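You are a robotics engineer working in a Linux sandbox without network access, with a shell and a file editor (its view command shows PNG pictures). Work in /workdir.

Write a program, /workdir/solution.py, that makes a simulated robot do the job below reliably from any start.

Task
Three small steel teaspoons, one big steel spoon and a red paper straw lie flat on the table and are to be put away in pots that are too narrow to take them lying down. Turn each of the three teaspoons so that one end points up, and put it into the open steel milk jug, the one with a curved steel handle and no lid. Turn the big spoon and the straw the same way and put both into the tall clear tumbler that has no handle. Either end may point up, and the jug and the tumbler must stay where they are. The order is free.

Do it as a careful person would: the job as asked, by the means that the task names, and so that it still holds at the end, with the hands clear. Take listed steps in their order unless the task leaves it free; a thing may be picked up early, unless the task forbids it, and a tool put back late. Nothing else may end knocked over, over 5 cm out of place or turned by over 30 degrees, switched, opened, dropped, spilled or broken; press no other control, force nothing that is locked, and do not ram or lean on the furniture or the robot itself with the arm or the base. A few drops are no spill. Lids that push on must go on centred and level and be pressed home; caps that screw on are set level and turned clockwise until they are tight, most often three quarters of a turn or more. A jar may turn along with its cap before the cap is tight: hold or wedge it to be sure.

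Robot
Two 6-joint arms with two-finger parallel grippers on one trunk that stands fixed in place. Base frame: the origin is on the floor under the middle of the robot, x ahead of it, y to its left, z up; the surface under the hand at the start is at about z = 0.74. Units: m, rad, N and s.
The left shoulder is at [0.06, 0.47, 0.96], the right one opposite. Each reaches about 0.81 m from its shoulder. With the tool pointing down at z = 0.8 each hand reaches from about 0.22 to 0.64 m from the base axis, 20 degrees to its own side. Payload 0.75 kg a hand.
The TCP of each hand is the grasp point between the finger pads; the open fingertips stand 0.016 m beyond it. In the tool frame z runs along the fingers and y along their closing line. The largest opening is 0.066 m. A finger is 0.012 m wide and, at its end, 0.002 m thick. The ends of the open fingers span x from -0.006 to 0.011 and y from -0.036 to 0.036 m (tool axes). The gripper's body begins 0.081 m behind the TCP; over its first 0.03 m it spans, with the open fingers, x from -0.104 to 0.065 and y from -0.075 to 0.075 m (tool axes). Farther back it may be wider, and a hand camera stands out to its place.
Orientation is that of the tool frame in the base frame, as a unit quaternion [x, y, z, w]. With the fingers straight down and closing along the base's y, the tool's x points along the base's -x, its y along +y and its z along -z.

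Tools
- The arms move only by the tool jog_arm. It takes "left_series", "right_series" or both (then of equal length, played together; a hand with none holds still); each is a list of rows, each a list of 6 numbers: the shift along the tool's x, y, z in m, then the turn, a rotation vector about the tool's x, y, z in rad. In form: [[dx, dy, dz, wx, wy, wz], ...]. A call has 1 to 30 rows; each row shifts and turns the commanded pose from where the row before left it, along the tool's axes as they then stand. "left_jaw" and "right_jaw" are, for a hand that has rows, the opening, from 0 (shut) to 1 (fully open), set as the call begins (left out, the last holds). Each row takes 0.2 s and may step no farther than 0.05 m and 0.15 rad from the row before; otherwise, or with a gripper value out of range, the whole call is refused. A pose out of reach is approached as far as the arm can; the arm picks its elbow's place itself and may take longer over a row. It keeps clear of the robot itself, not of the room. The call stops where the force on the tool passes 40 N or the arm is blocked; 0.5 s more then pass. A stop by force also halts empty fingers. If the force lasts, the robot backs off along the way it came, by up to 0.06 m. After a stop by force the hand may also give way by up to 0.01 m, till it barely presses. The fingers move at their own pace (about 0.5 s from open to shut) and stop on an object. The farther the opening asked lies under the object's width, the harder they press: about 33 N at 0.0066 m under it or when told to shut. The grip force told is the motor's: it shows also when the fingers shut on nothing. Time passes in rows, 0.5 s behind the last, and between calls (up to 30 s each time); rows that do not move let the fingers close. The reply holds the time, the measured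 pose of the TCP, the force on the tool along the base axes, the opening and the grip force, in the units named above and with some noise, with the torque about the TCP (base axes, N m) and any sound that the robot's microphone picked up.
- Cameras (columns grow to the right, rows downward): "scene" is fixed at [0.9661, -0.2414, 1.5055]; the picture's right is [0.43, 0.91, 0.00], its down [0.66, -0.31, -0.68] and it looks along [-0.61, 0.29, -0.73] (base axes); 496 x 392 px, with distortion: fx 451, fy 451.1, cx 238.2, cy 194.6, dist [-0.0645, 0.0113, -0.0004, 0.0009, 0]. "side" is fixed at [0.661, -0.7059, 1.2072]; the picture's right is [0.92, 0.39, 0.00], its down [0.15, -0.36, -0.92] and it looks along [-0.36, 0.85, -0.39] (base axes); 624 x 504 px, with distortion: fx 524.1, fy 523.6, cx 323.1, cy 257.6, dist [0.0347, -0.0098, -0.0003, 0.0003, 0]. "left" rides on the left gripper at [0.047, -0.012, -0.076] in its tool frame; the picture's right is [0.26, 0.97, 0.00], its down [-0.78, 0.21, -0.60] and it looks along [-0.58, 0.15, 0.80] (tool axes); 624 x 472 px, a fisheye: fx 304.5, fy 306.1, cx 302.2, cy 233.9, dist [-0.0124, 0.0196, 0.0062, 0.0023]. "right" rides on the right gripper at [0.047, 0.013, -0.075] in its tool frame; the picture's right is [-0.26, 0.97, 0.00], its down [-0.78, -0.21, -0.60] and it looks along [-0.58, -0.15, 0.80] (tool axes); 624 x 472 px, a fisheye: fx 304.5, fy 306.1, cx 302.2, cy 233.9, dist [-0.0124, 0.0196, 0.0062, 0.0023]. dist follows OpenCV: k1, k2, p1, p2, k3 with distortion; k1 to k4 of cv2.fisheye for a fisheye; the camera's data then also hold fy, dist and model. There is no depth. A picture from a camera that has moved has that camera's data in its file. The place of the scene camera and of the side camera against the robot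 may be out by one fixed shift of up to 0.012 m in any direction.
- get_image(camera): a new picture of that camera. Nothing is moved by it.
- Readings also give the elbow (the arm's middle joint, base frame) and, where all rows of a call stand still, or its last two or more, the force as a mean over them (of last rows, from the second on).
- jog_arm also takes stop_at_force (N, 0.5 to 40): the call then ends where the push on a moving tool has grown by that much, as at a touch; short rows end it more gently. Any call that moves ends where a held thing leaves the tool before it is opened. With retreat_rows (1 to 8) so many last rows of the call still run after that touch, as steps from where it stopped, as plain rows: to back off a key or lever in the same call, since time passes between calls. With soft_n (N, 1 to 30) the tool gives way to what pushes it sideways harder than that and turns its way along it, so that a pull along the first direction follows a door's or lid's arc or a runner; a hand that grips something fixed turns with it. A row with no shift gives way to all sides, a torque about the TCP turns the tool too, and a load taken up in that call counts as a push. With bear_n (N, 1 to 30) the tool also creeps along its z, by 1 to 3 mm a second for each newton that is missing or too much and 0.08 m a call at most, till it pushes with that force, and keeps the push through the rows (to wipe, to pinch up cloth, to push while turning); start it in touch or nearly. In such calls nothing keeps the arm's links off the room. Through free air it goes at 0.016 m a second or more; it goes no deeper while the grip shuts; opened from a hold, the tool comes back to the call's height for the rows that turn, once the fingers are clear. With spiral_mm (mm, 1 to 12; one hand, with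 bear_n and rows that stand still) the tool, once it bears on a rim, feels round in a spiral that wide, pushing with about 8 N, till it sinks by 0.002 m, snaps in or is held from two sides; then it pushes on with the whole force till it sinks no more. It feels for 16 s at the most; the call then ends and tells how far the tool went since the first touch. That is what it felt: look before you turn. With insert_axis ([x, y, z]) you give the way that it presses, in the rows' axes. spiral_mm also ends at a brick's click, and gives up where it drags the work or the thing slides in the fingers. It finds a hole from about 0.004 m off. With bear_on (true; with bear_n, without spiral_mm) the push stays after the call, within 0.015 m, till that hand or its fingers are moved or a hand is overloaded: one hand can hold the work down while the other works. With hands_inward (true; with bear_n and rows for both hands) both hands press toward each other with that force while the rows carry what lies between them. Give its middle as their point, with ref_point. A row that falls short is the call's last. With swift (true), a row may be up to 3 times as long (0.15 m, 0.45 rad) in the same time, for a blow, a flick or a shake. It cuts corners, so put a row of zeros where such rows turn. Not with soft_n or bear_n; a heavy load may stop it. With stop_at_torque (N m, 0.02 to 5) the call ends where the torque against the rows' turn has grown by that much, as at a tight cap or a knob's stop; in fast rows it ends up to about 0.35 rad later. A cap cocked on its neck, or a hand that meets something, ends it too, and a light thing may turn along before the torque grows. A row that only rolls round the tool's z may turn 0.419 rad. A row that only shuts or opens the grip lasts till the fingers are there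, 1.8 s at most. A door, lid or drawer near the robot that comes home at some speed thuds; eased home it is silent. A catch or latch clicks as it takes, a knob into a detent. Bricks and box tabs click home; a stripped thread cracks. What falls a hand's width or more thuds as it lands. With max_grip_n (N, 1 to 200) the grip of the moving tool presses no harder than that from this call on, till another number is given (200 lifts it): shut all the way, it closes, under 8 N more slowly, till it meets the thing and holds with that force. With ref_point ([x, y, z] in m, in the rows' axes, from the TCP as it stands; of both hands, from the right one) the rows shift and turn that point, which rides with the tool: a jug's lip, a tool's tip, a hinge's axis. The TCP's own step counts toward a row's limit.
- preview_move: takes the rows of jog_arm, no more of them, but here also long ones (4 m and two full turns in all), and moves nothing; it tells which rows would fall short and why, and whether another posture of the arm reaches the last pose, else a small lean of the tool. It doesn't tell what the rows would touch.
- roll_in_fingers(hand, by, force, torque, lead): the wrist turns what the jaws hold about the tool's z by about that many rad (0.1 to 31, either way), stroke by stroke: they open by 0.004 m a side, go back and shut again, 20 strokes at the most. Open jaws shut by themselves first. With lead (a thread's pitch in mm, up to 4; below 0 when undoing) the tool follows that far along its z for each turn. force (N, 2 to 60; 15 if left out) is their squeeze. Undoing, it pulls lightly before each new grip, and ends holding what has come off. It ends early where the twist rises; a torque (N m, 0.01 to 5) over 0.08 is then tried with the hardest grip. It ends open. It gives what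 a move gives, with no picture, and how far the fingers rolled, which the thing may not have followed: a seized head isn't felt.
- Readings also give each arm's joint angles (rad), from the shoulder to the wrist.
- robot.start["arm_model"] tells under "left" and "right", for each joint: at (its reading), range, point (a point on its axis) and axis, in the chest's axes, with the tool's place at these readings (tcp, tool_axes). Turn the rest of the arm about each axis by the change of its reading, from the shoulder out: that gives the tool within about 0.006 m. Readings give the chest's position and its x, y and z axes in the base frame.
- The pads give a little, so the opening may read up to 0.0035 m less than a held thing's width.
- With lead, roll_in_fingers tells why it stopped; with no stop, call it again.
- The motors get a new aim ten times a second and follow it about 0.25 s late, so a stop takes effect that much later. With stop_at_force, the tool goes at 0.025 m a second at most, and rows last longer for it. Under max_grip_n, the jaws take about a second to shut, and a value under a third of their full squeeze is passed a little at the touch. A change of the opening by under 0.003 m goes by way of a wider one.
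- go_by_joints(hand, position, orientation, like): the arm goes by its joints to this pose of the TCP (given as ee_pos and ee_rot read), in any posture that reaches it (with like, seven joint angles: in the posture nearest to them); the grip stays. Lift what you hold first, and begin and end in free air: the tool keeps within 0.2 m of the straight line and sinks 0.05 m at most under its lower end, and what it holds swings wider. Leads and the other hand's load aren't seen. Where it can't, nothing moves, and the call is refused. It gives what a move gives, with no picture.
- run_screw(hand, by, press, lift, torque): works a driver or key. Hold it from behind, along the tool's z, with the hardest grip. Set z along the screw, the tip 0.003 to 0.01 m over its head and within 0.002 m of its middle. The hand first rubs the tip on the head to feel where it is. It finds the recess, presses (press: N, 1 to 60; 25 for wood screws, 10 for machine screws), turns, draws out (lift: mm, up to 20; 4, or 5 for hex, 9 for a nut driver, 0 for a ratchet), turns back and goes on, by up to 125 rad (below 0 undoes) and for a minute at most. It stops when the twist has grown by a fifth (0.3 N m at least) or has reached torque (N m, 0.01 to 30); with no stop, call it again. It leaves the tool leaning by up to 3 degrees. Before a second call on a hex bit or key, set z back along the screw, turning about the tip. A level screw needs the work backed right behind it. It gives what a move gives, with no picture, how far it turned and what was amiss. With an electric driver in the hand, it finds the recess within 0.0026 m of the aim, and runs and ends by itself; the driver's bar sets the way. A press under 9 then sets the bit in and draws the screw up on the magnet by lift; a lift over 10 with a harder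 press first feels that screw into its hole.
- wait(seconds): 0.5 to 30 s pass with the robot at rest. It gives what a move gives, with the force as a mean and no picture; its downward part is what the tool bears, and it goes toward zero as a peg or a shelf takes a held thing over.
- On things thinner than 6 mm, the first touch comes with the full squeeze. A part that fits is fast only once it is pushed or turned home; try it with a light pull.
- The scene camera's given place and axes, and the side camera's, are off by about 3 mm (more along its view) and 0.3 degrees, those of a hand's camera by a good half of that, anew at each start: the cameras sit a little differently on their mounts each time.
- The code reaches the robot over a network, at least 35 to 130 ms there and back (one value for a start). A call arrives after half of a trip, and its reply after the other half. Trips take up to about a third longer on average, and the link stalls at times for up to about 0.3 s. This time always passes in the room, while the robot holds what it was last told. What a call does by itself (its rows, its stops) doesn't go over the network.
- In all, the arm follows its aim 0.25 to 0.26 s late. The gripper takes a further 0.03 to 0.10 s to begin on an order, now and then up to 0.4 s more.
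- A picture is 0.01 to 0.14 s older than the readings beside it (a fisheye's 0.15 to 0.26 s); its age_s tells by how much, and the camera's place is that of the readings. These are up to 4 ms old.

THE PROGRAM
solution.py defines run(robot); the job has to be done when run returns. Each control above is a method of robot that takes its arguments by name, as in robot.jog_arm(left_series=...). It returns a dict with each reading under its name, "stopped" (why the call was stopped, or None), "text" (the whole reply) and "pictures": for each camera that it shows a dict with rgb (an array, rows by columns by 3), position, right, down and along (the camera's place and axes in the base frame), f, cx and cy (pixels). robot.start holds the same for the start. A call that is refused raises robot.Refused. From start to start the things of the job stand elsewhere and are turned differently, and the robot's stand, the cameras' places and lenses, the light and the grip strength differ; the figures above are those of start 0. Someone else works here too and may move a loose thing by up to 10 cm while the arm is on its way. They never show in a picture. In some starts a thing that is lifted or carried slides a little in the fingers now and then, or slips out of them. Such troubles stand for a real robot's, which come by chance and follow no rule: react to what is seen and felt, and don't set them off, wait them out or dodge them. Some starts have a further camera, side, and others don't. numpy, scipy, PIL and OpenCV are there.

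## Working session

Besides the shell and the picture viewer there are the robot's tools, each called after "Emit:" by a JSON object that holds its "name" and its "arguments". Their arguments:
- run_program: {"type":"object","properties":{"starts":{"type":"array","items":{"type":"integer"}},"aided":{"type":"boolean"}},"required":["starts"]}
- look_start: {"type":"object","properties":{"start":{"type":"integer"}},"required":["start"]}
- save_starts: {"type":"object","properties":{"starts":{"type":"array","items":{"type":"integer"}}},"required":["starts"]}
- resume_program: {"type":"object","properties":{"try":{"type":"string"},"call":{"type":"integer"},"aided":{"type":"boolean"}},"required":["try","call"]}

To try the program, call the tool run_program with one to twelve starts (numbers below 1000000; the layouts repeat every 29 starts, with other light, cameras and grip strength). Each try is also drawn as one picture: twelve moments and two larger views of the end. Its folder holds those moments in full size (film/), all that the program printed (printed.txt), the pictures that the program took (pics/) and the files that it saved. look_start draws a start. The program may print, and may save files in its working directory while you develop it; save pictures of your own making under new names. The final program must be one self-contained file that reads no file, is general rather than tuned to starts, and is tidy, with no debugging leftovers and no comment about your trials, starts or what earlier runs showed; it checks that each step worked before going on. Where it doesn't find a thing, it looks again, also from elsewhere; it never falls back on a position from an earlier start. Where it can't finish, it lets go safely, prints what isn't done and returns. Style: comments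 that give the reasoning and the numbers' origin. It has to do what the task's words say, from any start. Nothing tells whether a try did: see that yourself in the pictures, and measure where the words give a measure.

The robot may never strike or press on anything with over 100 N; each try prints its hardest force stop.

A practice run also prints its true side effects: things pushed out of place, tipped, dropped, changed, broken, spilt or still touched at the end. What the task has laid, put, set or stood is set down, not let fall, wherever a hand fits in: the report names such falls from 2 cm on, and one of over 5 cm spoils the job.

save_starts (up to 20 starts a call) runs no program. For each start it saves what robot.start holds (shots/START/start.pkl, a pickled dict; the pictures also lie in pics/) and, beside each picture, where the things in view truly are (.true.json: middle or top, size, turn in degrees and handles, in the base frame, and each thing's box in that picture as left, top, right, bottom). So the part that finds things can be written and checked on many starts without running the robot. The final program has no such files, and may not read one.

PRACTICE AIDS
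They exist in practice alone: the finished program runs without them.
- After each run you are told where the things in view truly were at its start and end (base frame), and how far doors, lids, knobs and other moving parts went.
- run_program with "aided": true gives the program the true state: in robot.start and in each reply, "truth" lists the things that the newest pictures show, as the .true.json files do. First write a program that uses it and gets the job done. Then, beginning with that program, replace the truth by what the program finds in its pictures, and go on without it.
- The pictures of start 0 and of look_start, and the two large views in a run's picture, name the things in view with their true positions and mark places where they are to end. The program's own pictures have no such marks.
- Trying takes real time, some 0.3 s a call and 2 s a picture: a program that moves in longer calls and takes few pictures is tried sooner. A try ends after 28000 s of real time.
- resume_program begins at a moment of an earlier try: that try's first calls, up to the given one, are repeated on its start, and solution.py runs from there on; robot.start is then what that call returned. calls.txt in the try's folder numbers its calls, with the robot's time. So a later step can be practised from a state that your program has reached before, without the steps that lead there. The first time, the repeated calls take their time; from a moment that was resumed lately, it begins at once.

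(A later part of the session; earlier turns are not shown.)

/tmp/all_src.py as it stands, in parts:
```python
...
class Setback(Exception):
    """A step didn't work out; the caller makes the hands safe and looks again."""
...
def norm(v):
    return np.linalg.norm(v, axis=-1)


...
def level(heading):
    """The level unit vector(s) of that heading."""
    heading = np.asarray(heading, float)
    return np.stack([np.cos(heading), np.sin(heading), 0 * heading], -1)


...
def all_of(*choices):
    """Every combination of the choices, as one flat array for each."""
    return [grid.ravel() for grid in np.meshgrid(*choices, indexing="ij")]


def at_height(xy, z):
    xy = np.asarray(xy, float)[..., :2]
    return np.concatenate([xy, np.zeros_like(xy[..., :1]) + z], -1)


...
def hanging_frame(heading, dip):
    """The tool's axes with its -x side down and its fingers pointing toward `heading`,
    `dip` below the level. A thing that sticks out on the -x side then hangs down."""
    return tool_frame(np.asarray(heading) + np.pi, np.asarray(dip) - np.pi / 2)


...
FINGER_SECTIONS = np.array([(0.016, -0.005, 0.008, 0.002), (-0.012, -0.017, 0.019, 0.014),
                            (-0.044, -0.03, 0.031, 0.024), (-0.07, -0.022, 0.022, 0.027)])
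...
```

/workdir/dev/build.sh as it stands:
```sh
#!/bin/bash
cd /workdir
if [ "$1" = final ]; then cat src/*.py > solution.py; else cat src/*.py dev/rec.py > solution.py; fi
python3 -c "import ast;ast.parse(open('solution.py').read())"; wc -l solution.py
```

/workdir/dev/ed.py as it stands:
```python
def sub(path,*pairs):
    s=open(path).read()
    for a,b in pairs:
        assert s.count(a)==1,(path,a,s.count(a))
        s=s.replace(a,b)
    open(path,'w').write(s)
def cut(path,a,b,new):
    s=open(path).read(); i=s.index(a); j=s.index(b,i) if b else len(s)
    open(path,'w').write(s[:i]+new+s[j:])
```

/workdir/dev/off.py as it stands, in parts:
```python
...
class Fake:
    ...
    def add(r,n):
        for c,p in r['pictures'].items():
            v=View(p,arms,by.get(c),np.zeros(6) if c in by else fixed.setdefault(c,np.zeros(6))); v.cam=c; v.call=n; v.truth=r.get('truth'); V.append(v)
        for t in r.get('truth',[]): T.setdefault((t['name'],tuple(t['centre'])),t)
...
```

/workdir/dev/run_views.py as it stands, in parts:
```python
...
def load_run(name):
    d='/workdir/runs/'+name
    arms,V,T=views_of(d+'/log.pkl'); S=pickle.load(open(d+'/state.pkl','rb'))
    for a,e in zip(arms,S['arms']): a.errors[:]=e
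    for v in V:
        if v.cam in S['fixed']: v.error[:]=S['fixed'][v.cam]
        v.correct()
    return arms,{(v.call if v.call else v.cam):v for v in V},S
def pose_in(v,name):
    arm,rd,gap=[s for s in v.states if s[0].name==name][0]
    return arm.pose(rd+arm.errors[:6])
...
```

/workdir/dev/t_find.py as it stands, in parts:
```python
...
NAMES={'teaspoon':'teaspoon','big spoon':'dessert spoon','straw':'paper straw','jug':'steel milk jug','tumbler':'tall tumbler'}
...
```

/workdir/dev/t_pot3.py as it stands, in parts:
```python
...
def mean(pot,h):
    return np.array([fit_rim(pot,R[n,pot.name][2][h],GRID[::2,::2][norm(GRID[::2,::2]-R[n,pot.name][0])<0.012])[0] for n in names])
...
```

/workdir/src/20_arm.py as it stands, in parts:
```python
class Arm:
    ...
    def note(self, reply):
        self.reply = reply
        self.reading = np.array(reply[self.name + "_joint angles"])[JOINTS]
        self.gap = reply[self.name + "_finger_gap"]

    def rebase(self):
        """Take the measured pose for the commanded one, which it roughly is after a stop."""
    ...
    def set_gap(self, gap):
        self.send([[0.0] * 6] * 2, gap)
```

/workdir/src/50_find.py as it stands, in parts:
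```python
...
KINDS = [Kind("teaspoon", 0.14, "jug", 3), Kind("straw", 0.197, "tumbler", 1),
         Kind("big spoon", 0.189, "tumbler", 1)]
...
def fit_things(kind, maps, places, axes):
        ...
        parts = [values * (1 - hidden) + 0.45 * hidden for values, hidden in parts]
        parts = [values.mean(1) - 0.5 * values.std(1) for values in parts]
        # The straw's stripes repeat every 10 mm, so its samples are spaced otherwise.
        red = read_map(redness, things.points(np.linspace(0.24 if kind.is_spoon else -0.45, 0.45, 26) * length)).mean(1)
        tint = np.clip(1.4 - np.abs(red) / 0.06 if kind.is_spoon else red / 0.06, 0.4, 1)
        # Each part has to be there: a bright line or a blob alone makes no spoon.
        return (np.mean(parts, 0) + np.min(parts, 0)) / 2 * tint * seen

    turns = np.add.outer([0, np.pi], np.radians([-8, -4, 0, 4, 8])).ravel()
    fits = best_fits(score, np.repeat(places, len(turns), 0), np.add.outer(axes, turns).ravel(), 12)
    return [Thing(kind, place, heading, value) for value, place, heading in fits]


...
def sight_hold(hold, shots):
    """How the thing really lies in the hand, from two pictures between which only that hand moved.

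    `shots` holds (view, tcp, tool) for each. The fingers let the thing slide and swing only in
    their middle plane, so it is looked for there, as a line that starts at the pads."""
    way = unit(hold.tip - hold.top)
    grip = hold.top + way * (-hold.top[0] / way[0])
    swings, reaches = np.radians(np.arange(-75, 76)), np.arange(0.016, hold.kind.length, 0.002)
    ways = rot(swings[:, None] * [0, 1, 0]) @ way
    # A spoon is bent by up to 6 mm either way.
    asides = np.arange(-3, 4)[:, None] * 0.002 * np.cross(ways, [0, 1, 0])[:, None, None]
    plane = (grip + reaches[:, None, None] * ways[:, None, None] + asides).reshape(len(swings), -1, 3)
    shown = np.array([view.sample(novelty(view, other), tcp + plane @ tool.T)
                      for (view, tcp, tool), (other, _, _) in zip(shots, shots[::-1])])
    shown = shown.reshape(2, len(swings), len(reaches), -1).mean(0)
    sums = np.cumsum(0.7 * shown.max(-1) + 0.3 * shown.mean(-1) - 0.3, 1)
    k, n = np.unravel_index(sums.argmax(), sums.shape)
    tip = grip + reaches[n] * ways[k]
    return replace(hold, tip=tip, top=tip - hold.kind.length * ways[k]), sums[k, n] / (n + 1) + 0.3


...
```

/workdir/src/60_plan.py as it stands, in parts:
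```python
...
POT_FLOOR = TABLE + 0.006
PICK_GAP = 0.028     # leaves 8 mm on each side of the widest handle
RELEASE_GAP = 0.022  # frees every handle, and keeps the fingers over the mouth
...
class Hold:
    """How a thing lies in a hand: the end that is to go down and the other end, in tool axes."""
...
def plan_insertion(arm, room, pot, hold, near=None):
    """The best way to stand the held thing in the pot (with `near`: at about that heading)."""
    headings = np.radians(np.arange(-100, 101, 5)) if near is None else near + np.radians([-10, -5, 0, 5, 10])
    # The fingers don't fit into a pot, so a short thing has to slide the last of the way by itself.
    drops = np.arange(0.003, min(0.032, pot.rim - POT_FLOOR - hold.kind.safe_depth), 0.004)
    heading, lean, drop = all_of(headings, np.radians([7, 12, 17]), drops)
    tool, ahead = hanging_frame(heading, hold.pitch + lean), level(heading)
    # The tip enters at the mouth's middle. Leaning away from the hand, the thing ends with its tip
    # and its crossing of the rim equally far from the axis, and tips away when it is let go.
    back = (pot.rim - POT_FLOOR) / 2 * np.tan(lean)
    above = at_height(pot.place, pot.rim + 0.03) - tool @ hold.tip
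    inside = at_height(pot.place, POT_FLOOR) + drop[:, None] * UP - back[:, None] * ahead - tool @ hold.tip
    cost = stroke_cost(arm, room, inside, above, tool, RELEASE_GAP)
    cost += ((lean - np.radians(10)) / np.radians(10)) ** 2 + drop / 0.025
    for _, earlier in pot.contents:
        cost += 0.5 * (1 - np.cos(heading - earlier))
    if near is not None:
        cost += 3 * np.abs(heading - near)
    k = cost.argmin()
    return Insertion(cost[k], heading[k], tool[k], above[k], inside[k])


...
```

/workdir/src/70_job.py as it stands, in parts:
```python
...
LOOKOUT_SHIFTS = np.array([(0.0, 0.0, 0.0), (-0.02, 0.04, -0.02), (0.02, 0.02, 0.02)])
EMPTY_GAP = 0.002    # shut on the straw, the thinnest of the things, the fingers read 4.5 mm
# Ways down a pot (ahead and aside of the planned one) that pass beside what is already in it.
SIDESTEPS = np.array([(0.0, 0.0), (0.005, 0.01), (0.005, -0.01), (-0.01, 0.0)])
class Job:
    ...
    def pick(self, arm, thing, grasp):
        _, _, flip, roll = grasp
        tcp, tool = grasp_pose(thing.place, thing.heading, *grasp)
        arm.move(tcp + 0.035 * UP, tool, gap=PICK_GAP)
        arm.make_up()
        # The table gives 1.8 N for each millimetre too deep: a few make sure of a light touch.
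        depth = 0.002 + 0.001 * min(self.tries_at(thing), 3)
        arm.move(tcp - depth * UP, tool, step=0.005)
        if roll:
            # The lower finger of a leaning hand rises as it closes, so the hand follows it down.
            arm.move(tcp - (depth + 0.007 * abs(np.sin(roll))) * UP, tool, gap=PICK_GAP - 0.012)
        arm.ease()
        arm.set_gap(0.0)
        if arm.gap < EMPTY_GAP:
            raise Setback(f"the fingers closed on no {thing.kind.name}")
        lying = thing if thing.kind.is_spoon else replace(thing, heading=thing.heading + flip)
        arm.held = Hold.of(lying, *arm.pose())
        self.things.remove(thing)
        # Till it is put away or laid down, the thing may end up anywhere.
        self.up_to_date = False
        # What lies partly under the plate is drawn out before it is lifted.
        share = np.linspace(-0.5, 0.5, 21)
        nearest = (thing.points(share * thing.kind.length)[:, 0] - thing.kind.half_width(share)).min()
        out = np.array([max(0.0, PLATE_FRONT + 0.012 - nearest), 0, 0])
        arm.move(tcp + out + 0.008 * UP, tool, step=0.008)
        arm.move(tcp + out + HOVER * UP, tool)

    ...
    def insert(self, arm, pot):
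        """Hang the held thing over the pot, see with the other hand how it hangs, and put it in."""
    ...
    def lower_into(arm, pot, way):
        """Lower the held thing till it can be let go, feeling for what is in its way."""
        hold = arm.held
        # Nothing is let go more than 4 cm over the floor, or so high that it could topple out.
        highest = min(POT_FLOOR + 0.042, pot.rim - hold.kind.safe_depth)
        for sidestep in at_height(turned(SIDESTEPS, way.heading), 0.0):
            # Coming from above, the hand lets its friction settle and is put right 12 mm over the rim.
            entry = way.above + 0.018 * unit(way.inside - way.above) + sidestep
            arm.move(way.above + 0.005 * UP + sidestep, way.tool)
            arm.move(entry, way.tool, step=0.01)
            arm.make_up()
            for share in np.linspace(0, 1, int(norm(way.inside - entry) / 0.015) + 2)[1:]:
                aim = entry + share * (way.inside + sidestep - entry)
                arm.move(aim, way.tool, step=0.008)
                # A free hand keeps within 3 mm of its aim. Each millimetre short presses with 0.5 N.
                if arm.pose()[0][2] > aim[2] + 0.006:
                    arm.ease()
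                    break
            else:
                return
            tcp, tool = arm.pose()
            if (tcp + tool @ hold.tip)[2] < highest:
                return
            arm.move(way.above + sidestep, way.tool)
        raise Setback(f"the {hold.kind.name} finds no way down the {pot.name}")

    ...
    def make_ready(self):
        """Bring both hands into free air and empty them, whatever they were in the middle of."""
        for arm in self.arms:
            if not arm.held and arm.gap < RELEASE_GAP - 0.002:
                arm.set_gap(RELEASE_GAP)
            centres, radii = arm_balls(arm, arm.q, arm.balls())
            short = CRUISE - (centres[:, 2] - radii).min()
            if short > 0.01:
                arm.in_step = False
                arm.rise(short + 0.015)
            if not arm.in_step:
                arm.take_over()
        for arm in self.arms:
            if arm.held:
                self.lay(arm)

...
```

```bash
cd /workdir; export OMP_NUM_THREADS=1; python3 - <<'E'
import sys; sys.path.insert(0,'dev')
from ed import *
p='src/50_find.py'
sub(p,('''    turns = np.add.outer([0, np.pi], np.radians([-8, -4, 0, 4, 8])).ravel()
''','''    # The straw's spiral stripes turn its edges by up to 20 degrees.
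    turns = np.radians(np.add.outer([0, 180], range(-12, 13, 4)).ravel() if kind.is_spoon else range(-24, 25, 4))
'''),
('''    shown = shown.reshape(2, len(swings), len(reaches), -1).mean(0)
''','''    # The fingers differ between the pictures too; near them, nothing counts for a line or against it.
    breadth = np.interp(-plane[..., 2], -FINGER_SECTIONS[:, 0], FINGER_SECTIONS[:, 2], left=0)
    shown = np.where(np.abs(plane[..., 0]) < breadth + 0.004, 0.3, shown.mean(0)).reshape(len(swings), len(reaches), -1)
'''))
p='src/60_plan.py'
cut(p,'''    """The best way to stand the held''','''    above = at_height(pot.place''','''    """The best way to stand the held thing in the pot.

    With `near`, it is at about that heading, and may use the lean and drop kept in reserve for a
    thing that hangs otherwise than it was meant to."""
    headings, leans, fall = np.radians(np.arange(-100, 101, 5)), [7, 12, 17], 0.032
    if near is not None:
        headings, leans, fall = near + np.radians([-10, -5, 0, 5, 10]), [2, 7, 12, 17, 22, 27], GREATEST_FALL
    # The fingers don't fit into a pot, so a short thing has to slide the last of the way by itself.
    drops = np.arange(0.003, min(fall, pot.rim - POT_FLOOR - hold.kind.safe_depth), 0.004)
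    heading, lean, drop = all_of(headings, np.radians(leans), drops)
    tool, ahead = hanging_frame(heading, hold.pitch + lean), level(heading)
    # The tip enters at the mouth's middle. Leaning away from the hand, the thing ends with its tip
    # and its crossing of the rim equally far from the axis, and tips away when it is let go.
    back = (pot.rim - POT_FLOOR - drop) / 2 * np.tan(lean)
''')
sub(p,('''PICK_GAP = 0.028 ''','''GREATEST_FALL = 0.04  # nothing is let go higher over a pot's floor
PICK_GAP = 0.028 '''))
p='src/70_job.py'
sub(p,('''        # Nothing is let go more than 4 cm over the floor, or so high that it could topple out.
        highest = min(POT_FLOOR + 0.042, pot''','''        highest = min(POT_FLOOR + GREATEST_FALL, pot'''),
('''EMPTY_GAP = 0.002    # shut on the straw, the thinnest of the things, the fingers read 4.5 mm
''',''),
('''        if arm.gap < EMPTY_GAP:
            raise Setback(f"the fingers closed on no {thing.kind.name}")''','''        # Shut on the straw or a handle, the fingers read 4 to 11 mm; on a bowl, 18 mm or more.
        if not 0.002 < arm.gap < 0.014:
            raise Setback(f"the fingers missed the {thing.kind.name}")'''),
('''            if not arm.held and arm.gap < RELEASE_GAP - 0.002:
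                arm.set_gap(RELEASE_GAP)
''','''            if not arm.held and arm.gripping:
                arm.set_gap(max(RELEASE_GAP, arm.gap + 0.01))
'''),
('< 0.72:','< 0.65:'))
p='src/20_arm.py'
sub(p,('''        self.gap = reply[self.name + "_finger_gap"]
''','''        self.gap = reply[self.name + "_finger_gap"]
        self.gripping = self.gap < RELEASE_GAP - 0.002 or reply[self.name + "_grip_force"] > 5
'''))
E
rm -rf /tmp/maps; timeout 500 python3 dev/t_sets.py 0.35 C_010
cat > dev/t_hold.py <<'E'
import sys; sys.path.insert(0,'/workdir/dev')
from run_views import *
from t_find import NAMES
for name in sys.argv[1:]:
    arms,V,S=load_run(name); calls=sorted(k for k in V if isinstance(k,int)); o=''
    for e in S['ev']:
        if e[0]!='sight_hold': continue
        d=dict(e[3][0]); d['kind']=[x for x in KINDS if x.name==d['kind']][0]; a,b=[V[c] for c in calls if c<e[1]][-2:]
        h='left' if a.cam=='right' else 'right'
        new,s=sight_hold(Hold(**d),[(v,*pose_in(v,h)) for v in(a,b)])
        o+=f" {d['kind'].name[0]} {((new.tip-e[4]['tip'])*1000)[::2].round().astype(int)} {s:.2f}"+(f" tip {new.tip*1000}" if norm(new.tip-e[4]['tip'])>.005 else '')
    print(name,o)
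E
timeout 500 python3 dev/t_hold.py 010_start5 010_start0 010_start27
```

```text
C_010_start11_166 b39/33 Xb14 [ 0.19 -0.12]
C_010_start5_206 t30/21 Xb16 [0.55 0.24]
C_010_start5_78 t43/30 t30/22 Xb20 [0.26 0.16]
C_010_start9_202 b60/45 Xt18 [ 0.18 -0.21]
56 true [0.299 0.411 0.554 0.668] margin [0.056 0.143 0.257 0.374] false [0.177 0.214 0.245] t 1.9 err [-1.5 -0.1  0.2] [3.2 1.8 0.8]
010_start5  t [-2 -1] 0.71 t [0 2] 0.72 t [-9 79] 0.96 tip [-45.676   0.     27.839] t [ 0 -2] 0.75 b [ 0 -2] 0.79
010_start0  t [-2  1] 0.75 t [0 0] 0.79 t [-2  0] 0.74 s [-2  5] 0.81 tip [-147.904    0.      12.967] b [-3  7] 0.76 tip [-126.641    0.      39.494]
010_start27  t [-2 -1] 0.78 t [0 2] 0.77 t [0 2] 0.78 s [0 3] 0.79 b [0 0] 0.74
```

```bash
cd /workdir; dev/build.sh; cp -r src /tmp/src_011
```

```text
1612 solution.py
```

Emit:
{"name": "run_program", "arguments": {"starts": [59,60,61,62,63,65,66,68,70,71], "aided": true}}

```text
start 59: the program ran to its end; ended at 487 s after 254 calls; force stops 0; side effects: none; picture: runs/011_start59/film.png
truly, at the start (base frame, m): teaspoon middle [0.37, -0.04, 0.747], turned 0.0 degrees; steel milk jug middle [0.528, 0.03, 0.795], turned 0.0 degrees; teaspoon middle [0.34, 0.03, 0.747], turned -178.0 degrees; teaspoon middle [0.306, 0.133, 0.747], turned 144.0 degrees; dessert spoon middle [0.289, -0.192, 0.749], turned -2.0 degrees; tall tumbler middle [0.48, -0.161, 0.798], turned -173.0 degrees; paper straw middle [0.32, -0.254, 0.743], turned 12.0 degrees; frother switch middle [0.525, -0.41, 0.769], slid to 0.0 (shut 0.0, open 0.008); battery milk frother middle [0.525, -0.399, 0.753], turned -90.0 degrees; espresso cup middle [0.68, -0.27, 0.768], turned -120.0 degrees
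truly, at the end (base frame, m): teaspoon middle [0.522, 0.036, 0.81], turned -172.0 degrees; steel milk jug middle [0.528, 0.03, 0.795], turned 0.0 degrees; teaspoon middle [0.511, 0.027, 0.807], turned -164.0 degrees; teaspoon middle [0.525, 0.024, 0.811], turned 165.0 degrees; dessert spoon middle [0.501, -0.156, 0.832], turned -178.0 degrees; tall tumbler middle [0.48, -0.161, 0.798], turned -173.0 degrees; paper straw middle [0.492, -0.186, 0.841], turned 161.0 degrees; frother switch middle [0.525, -0.41, 0.769], slid to 0.0 (shut 0.0, open 0.008); battery milk frother middle [0.525, -0.399, 0.753], turned -90.0 degrees; frother whisk middle [0.525, -0.53, 0.753], turned to -0.0 degrees (shut 0.0, open 360.0)
truly, parts that move: frother switch slides from 0 (shut) to 8 (open) mm: 0 at the start, 0 to 0 on the way, 0 at the end; frother whisk turns from 0 (shut) to 360 (open) degrees: -0 at the start, -0 to -0 on the way, -0 at the end; moka pot lid turns from 0 (shut) to 112 (open) degrees: -0 at the start, -0 to -0 on the way, -0 at the end
the fingers missed the straw
All five things are put away.

start 60: the program ran to its end; ended at 500 s after 257 calls; force stops 0; side effects: none; picture: runs/011_start60/film.png
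truly, at the start (base frame, m): teaspoon middle [0.398, 0.043, 0.747], turned 175.0 degrees; steel milk jug middle [0.6, 0.136, 0.796], turned 0.0 degrees; teaspoon middle [0.353, 0.144, 0.747], turned -23.0 degrees; teaspoon middle [0.308, 0.325, 0.747], turned -97.0 degrees; dessert spoon middle [0.308, -0.049, 0.749], turned 167.0 degrees; tall tumbler middle [0.577, -0.005, 0.798], turned -6.0 degrees; paper straw middle [0.332, -0.233, 0.743], turned 34.0 degrees
truly, at the end (base frame, m): teaspoon middle [0.591, 0.126, 0.811], turned 131.0 degrees; steel milk jug middle [0.6, 0.135, 0.796], turned 0.0 degrees; teaspoon middle [0.588, 0.13, 0.81], turned 117.0 degrees; teaspoon middle [0.59, 0.121, 0.812], turned 105.0 degrees; dessert spoon middle [0.583, 0.011, 0.841], turned -111.0 degrees; tall tumbler middle [0.577, -0.005, 0.798], turned -6.0 degrees; paper straw middle [0.59, 0.022, 0.846], turned -117.0 degrees; frother switch middle [0.525, -0.31, 0.769], slid to 0.0 (shut 0.0, open 0.008); frother whisk middle [0.525, -0.43, 0.753], turned to -0.0 degrees (shut 0.0, open 360.0); battery milk frother middle [0.525, -0.299, 0.753], turned -90.0 degrees
truly, parts that move: frother switch slides from 0 (shut) to 8 (open) mm: 0 at the start, 0 to 0 on the way, 0 at the end; frother whisk turns from 0 (shut) to 360 (open) degrees: -0 at the start, -0 to -0 on the way, -0 at the end; moka pot lid turns from 0 (shut) to 112 (open) degrees: -0 at the start, -0 to -0 on the way, -0 at the end; hot plate dial turns from -170 (shut) to 0 (open) degrees: -170 at the start, -170 to -170 on the way, -170 at the end
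the fingers missed the teaspoon
All five things are put away.

start 61: the program ran to its end; ended at 512 s after 256 calls; force stops 0; side effects: none; picture: runs/011_start61/film.png
truly, at the start (base frame, m): teaspoon middle [0.37, 0.01, 0.747], turned 0.0 degrees; steel milk jug middle [0.545, 0.128, 0.795], turned -178.0 degrees; teaspoon middle [0.315, 0.147, 0.747], turned 39.0 degrees; teaspoon middle [0.29, 0.298, 0.747], turned 150.0 degrees; dessert spoon middle [0.35, -0.08, 0.749], turned 0.0 degrees; tall tumbler middle [0.523, -0.15, 0.798], turned -91.0 degrees; paper straw middle [0.316, -0.219, 0.743], turned -62.0 degrees
truly, at the end (base frame, m): teaspoon middle [0.569, 0.113, 0.812], turned 124.0 degrees; steel milk jug middle [0.545, 0.128, 0.795], turned -178.0 degrees; teaspoon middle [0.563, 0.115, 0.811], turned 107.0 degrees; teaspoon middle [0.558, 0.13, 0.805], turned 94.0 degrees; dessert spoon middle [0.543, -0.151, 0.832], turned -176.0 degrees; tall tumbler middle [0.523, -0.15, 0.798], turned -91.0 degrees; paper straw middle [0.527, -0.125, 0.841], turned -134.0 degrees; frother switch middle [0.525, -0.36, 0.769], slid to 0.0 (shut 0.0, open 0.008); battery milk frother middle [0.525, -0.349, 0.753], turned -90.0 degrees; frother whisk middle [0.525, -0.48, 0.753], turned to -0.0 degrees (shut 0.0, open 360.0)
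truly, parts that move: frother switch slides from 0 (shut) to 8 (open) mm: 0 at the start, 0 to 0 on the way, 0 at the end; frother whisk turns from 0 (shut) to 360 (open) degrees: -0 at the start, -0 to -0 on the way, -0 at the end; moka pot lid turns from 0 (shut) to 112 (open) degrees: -0 at the start, -0 to -0 on the way, -0 at the end; hot plate dial turns from -170 (shut) to 0 (open) degrees: -170 at the start, -170 to -170 on the way, -170 at the end
All five things are put away.

start 62: the program ran to its end; ended at 476 s after 240 calls; force stops 0; side effects: none; picture: runs/011_start62/film.png
truly, at the start (base frame, m): teaspoon middle [0.36, -0.012, 0.747], turned -3.0 degrees; steel milk jug middle [0.528, 0.03, 0.795], turned 0.0 degrees; teaspoon middle [0.36, 0.05, 0.747], turned 0.0 degrees; teaspoon middle [0.345, 0.16, 0.747], turned 95.0 degrees; dessert spoon middle [0.314, -0.127, 0.749], turned 167.0 degrees; tall tumbler middle [0.562, -0.192, 0.798], turned -57.0 degrees; paper straw middle [0.352, -0.285, 0.743], turned -44.0 degrees
truly, at the end (base frame, m): teaspoon middle [0.513, 0.031, 0.809], turned 171.0 degrees; steel milk jug middle [0.528, 0.03, 0.795], turned 0.0 degrees; teaspoon middle [0.52, 0.028, 0.81], turned 160.0 degrees; teaspoon middle [0.525, 0.03, 0.811], turned 160.0 degrees; dessert spoon middle [0.583, -0.196, 0.836], turned -165.0 degrees; tall tumbler middle [0.562, -0.192, 0.798], turned -57.0 degrees; paper straw middle [0.587, -0.191, 0.84], turned -21.0 degrees; battery milk frother middle [0.525, -0.399, 0.753], turned -90.0 degrees; frother whisk middle [0.525, -0.53, 0.753], turned to -0.0 degrees (shut 0.0, open 360.0)
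truly, parts that move: frother whisk turns from 0 (shut) to 360 (open) degrees: -0 at the start, -0 to -0 on the way, -0 at the end; frother switch slides from 0 (shut) to 8 (open) mm: 0 at the start, 0 to 0 on the way, 0 at the end; moka pot lid turns from 0 (shut) to 112 (open) degrees: -0 at the start, -0 to -0 on the way, -0 at the end; hot plate dial turns from -170 (shut) to 0 (open) degrees: -170 at the start, -170 to -170 on the way, -170 at the end
All five things are put away.

start 63: the program ran to its end; ended at 532 s after 275 calls; force stops 0; side effects: none; picture: runs/011_start63/film.png
truly, at the start (base frame, m): teaspoon middle [0.299, 0.014, 0.747], turned 168.0 degrees; steel milk jug middle [0.558, 0.036, 0.796], turned 0.0 degrees; teaspoon middle [0.259, 0.098, 0.747], turned 0.0 degrees; teaspoon middle [0.237, 0.192, 0.747], turned -39.0 degrees; dessert spoon middle [0.274, -0.089, 0.749], turned -154.0 degrees; tall tumbler middle [0.503, -0.07, 0.798], turned 162.0 degrees; paper straw middle [0.29, -0.232, 0.743], turned 24.0 degrees; frother switch middle [0.475, -0.36, 0.769], slid to 0.0 (shut 0.0, open 0.008); battery milk frother middle [0.475, -0.349, 0.753], turned -90.0 degrees; espresso cup middle [0.63, -0.22, 0.768], turned -120.0 degrees; frother whisk middle [0.475, -0.48, 0.753], turned to -0.0 degrees (shut 0.0, open 360.0)
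truly, at the end (base frame, m): teaspoon middle [0.536, 0.049, 0.811], turned -86.0 degrees; steel milk jug middle [0.558, 0.036, 0.796], turned 0.0 degrees; teaspoon middle [0.532, 0.055, 0.811], turned -76.0 degrees; teaspoon middle [0.545, 0.014, 0.813], turned 106.0 degrees; dessert spoon middle [0.523, -0.074, 0.832], turned 170.0 degrees; tall tumbler middle [0.503, -0.07, 0.798], turned 162.0 degrees; paper straw middle [0.517, -0.052, 0.837], turned 72.0 degrees; frother switch middle [0.475, -0.36, 0.769], slid to 0.0 (shut 0.0, open 0.008); battery milk frother middle [0.475, -0.349, 0.753], turned -90.0 degrees; frother whisk middle [0.475, -0.48, 0.753], turned to -0.0 degrees (shut 0.0, open 360.0); jar lid middle [0.681, 0.408, 0.863], turned 8.0 degrees
truly, parts that move: frother switch slides from 0 (shut) to 8 (open) mm: 0 at the start, 0 to 0 on the way, 0 at the end; frother whisk turns from 0 (shut) to 360 (open) degrees: -0 at the start, -0 to -0 on the way, -0 at the end; moka pot lid turns from 0 (shut) to 112 (open) degrees: -0 at the start, -0 to -0 on the way, -0 at the end; hot plate dial turns from -170 (shut) to 0 (open) degrees: -170 at the start, -170 to -170 on the way, -170 at the end
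All five things are put away.

start 65: the program ran to its end; ended at 475 s after 240 calls; force stops 0; side effects: none; picture: runs/011_start65/film.png
truly, at the start (base frame, m): teaspoon middle [0.33, -0.028, 0.747], turned -53.0 degrees; steel milk jug middle [0.527, -0.017, 0.795], turned -89.0 degrees; teaspoon middle [0.392, 0.077, 0.747], turned 170.0 degrees; teaspoon middle [0.342, 0.173, 0.747], turned 30.0 degrees; dessert spoon middle [0.311, -0.14, 0.749], turned 9.0 degrees; tall tumbler middle [0.601, -0.134, 0.798], turned 95.0 degrees; paper straw middle [0.48, -0.26, 0.743], turned -172.0 degrees; frother switch middle [0.525, -0.41, 0.769], slid to 0.0 (shut 0.0, open 0.008); battery milk frother middle [0.525, -0.399, 0.753], turned -90.0 degrees; espresso cup middle [0.68, -0.27, 0.768], turned -120.0 degrees
truly, at the end (base frame, m): teaspoon middle [0.536, 0.007, 0.809], turned 163.0 degrees; steel milk jug middle [0.527, -0.017, 0.795], turned -89.0 degrees; teaspoon middle [0.541, -0.003, 0.811], turned 167.0 degrees; teaspoon middle [0.543, -0.008, 0.812], turned 156.0 degrees; dessert spoon middle [0.621, -0.13, 0.832], turned -178.0 degrees; tall tumbler middle [0.601, -0.134, 0.798], turned 95.0 degrees; paper straw middle [0.625, -0.141, 0.838], turned 14.0 degrees; frother switch middle [0.525, -0.41, 0.769], slid to 0.0 (shut 0.0, open 0.008); battery milk frother middle [0.525, -0.399, 0.753], turned -90.0 degrees; frother whisk middle [0.525, -0.53, 0.753], turned to -0.0 degrees (shut 0.0, open 360.0)
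truly, parts that move: frother switch slides from 0 (shut) to 8 (open) mm: 0 at the start, 0 to 0 on the way, 0 at the end; frother whisk turns from 0 (shut) to 360 (open) degrees: -0 at the start, -0 to -0 on the way, -0 at the end; moka pot lid turns from 0 (shut) to 112 (open) degrees: -0 at the start, -0 to -0 on the way, -0 at the end
All five things are put away.

start 66: the program ran to its end; ended at 466 s after 240 calls; force stops 0; side effects: none; picture: runs/011_start66/film.png
truly, at the start (base frame, m): teaspoon middle [0.37, 0.06, 0.747], turned 0.0 degrees; steel milk jug middle [0.528, 0.13, 0.795], turned 0.0 degrees; teaspoon middle [0.351, 0.142, 0.747], turned 10.0 degrees; teaspoon middle [0.339, 0.361, 0.747], turned 42.0 degrees; dessert spoon middle [0.359, -0.012, 0.749], turned -179.0 degrees; tall tumbler middle [0.591, 0.021, 0.798], turned -28.0 degrees; paper straw middle [0.415, -0.193, 0.743], turned 122.0 degrees
truly, at the end (base frame, m): teaspoon middle [0.516, 0.129, 0.807], turned 123.0 degrees; steel milk jug middle [0.528, 0.13, 0.795], turned 0.0 degrees; teaspoon middle [0.515, 0.123, 0.808], turned 75.0 degrees; teaspoon middle [0.515, 0.116, 0.811], turned 106.0 degrees; dessert spoon middle [0.61, 0.03, 0.832], turned -148.0 degrees; tall tumbler middle [0.591, 0.021, 0.798], turned -28.0 degrees; paper straw middle [0.607, 0.039, 0.838], turned 79.0 degrees; frother switch middle [0.525, -0.31, 0.769], slid to 0.0 (shut 0.0, open 0.008); frother whisk middle [0.525, -0.43, 0.753], turned to -0.0 degrees (shut 0.0, open 360.0); battery milk frother middle [0.525, -0.299, 0.753], turned -90.0 degrees
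truly, parts that move: frother switch slides from 0 (shut) to 8 (open) mm: 0 at the start, 0 to 0 on the way, 0 at the end; frother whisk turns from 0 (shut) to 360 (open) degrees: -0 at the start, -0 to -0 on the way, -0 at the end; moka pot lid turns from 0 (shut) to 112 (open) degrees: -0 at the start, -0 to -0 on the way, -0 at the end; hot plate dial turns from -170 (shut) to 0 (open) degrees: -170 at the start, -170 to -170 on the way, -170 at the end
All five things are put away.

start 68: the program ran to its end; ended at 478 s after 242 calls; force stops 0; side effects: none; picture: runs/011_start68/film.png
truly, at the start (base frame, m): teaspoon middle [0.37, -0.021, 0.747], turned -10.0 degrees; steel milk jug middle [0.52, -0.017, 0.795], turned 2.0 degrees; teaspoon middle [0.399, 0.08, 0.747], turned 11.0 degrees; teaspoon middle [0.388, 0.222, 0.747], turned 97.0 degrees; dessert spoon middle [0.342, -0.11, 0.749], turned 162.0 degrees; tall tumbler middle [0.661, -0.055, 0.798], turned -36.0 degrees; paper straw middle [0.476, -0.302, 0.743], turned 93.0 degrees; frother switch middle [0.525, -0.41, 0.769], slid to 0.0 (shut 0.0, open 0.008); battery milk frother middle [0.525, -0.399, 0.753], turned -90.0 degrees; espresso cup middle [0.68, -0.27, 0.768], turned -120.0 degrees
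truly, at the end (base frame, m): teaspoon middle [0.507, -0.022, 0.81], turned 109.0 degrees; steel milk jug middle [0.52, -0.017, 0.795], turned 2.0 degrees; teaspoon middle [0.506, -0.033, 0.811], turned 103.0 degrees; teaspoon middle [0.508, -0.028, 0.811], turned 107.0 degrees; dessert spoon middle [0.676, -0.041, 0.832], turned -140.0 degrees; tall tumbler middle [0.661, -0.055, 0.798], turned -36.0 degrees; paper straw middle [0.664, -0.032, 0.837], turned 105.0 degrees; frother switch middle [0.525, -0.41, 0.769], slid to 0.0 (shut 0.0, open 0.008); battery milk frother middle [0.525, -0.399, 0.753], turned -90.0 degrees; frother whisk middle [0.525, -0.53, 0.753], turned to -0.0 degrees (shut 0.0, open 360.0)
truly, parts that move: frother switch slides from 0 (shut) to 8 (open) mm: 0 at the start, 0 to 0 on the way, 0 at the end; frother whisk turns from 0 (shut) to 360 (open) degrees: -0 at the start, -0 to -0 on the way, -0 at the end; moka pot lid turns from 0 (shut) to 112 (open) degrees: -0 at the start, -0 to -0 on the way, -0 at the end; hot plate dial turns from -170 (shut) to 0 (open) degrees: -170 at the start, -170 to -170 on the way, -170 at the end
All five things are put away.

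start 70: the program ran to its end; ended at 525 s after 259 calls; force stops 0; side effects: none; picture: runs/011_start70/film.png
truly, at the start (base frame, m): teaspoon middle [0.288, -0.013, 0.747], turned 6.0 degrees; steel milk jug middle [0.509, 0.112, 0.795], turned 78.0 degrees; teaspoon middle [0.31, 0.1, 0.747], turned 0.0 degrees; teaspoon middle [0.232, 0.222, 0.747], turned -116.0 degrees; dessert spoon middle [0.337, -0.124, 0.749], turned -166.0 degrees; tall tumbler middle [0.569, -0.031, 0.798], turned 71.0 degrees; paper straw middle [0.367, -0.273, 0.743], turned 57.0 degrees
truly, at the end (base frame, m): teaspoon middle [0.505, 0.089, 0.808], turned 110.0 degrees; steel milk jug middle [0.509, 0.112, 0.795], turned 77.0 degrees; teaspoon middle [0.507, 0.081, 0.81], turned 105.0 degrees; teaspoon middle [0.507, 0.077, 0.811], turned 93.0 degrees; dessert spoon middle [0.572, -0.01, 0.832], turned -105.0 degrees; tall tumbler middle [0.569, -0.031, 0.798], turned 71.0 degrees; paper straw middle [0.588, -0.018, 0.837], turned -170.0 degrees; frother switch middle [0.475, -0.36, 0.769], slid to 0.0 (shut 0.0, open 0.008); battery milk frother middle [0.475, -0.349, 0.753], turned -90.0 degrees; frother whisk middle [0.475, -0.48, 0.753], turned to -0.0 degrees (shut 0.0, open 360.0); jar lid middle [0.681, 0.408, 0.863], turned 8.0 degrees
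truly, parts that move: frother switch slides from 0 (shut) to 8 (open) mm: 0 at the start, 0 to 0 on the way, 0 at the end; frother whisk turns from 0 (shut) to 360 (open) degrees: -0 at the start, -0 to -0 on the way, -0 at the end; moka pot lid turns from 0 (shut) to 112 (open) degrees: -0 at the start, -0 to -0 on the way, -0 at the end; hot plate dial turns from -170 (shut) to 0 (open) degrees: -170 at the start, -170 to -170 on the way, -170 at the end
All five things are put away.

start 71: the program ran to its end; ended at 639 s after 315 calls; force stops 0; side effects: none; picture: runs/011_start71/film.png
truly, at the start (base frame, m): teaspoon middle [0.389, 0.016, 0.747], turned 97.0 degrees; steel milk jug middle [0.501, 0.115, 0.795], turned 170.0 degrees; teaspoon middle [0.272, 0.131, 0.747], turned -79.0 degrees; teaspoon middle [0.365, 0.303, 0.747], turned 119.0 degrees; dessert spoon middle [0.323, -0.116, 0.749], turned -177.0 degrees; tall tumbler middle [0.503, -0.06, 0.798], turned -77.0 degrees; paper straw middle [0.337, -0.274, 0.743], turned 83.0 degrees
truly, at the end (base frame, m): teaspoon middle [0.54, 0.109, 0.81], turned 166.0 degrees; steel milk jug middle [0.501, 0.115, 0.795], turned 170.0 degrees; teaspoon middle [0.536, 0.107, 0.81], turned 168.0 degrees; teaspoon middle [0.531, 0.108, 0.809], turned 171.0 degrees; dessert spoon middle [0.507, -0.04, 0.832], turned -101.0 degrees; tall tumbler middle [0.503, -0.06, 0.798], turned -77.0 degrees; paper straw middle [0.526, -0.061, 0.837], turned -22.0 degrees; frother switch middle [0.525, -0.36, 0.769], slid to 0.0 (shut 0.0, open 0.008); battery milk frother middle [0.525, -0.349, 0.753], turned -90.0 degrees; frother whisk middle [0.525, -0.48, 0.753], turned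 to -0.0 degrees (shut 0.0, open 360.0)
truly, parts that move: frother switch slides from 0 (shut) to 8 (open) mm: 0 at the start, 0 to 0 on the way, 0 at the end; frother whisk turns from 0 (shut) to 360 (open) degrees: -0 at the start, -0 to -0 on the way, -0 at the end; moka pot lid turns from 0 (shut) to 112 (open) degrees: -0 at the start, -0 to -0 on the way, -0 at the end
the left arm stopped: stopped in row 8 (left hand): the held thing left the tool; the commanded pose is now the measured one
All five things are put away.
```

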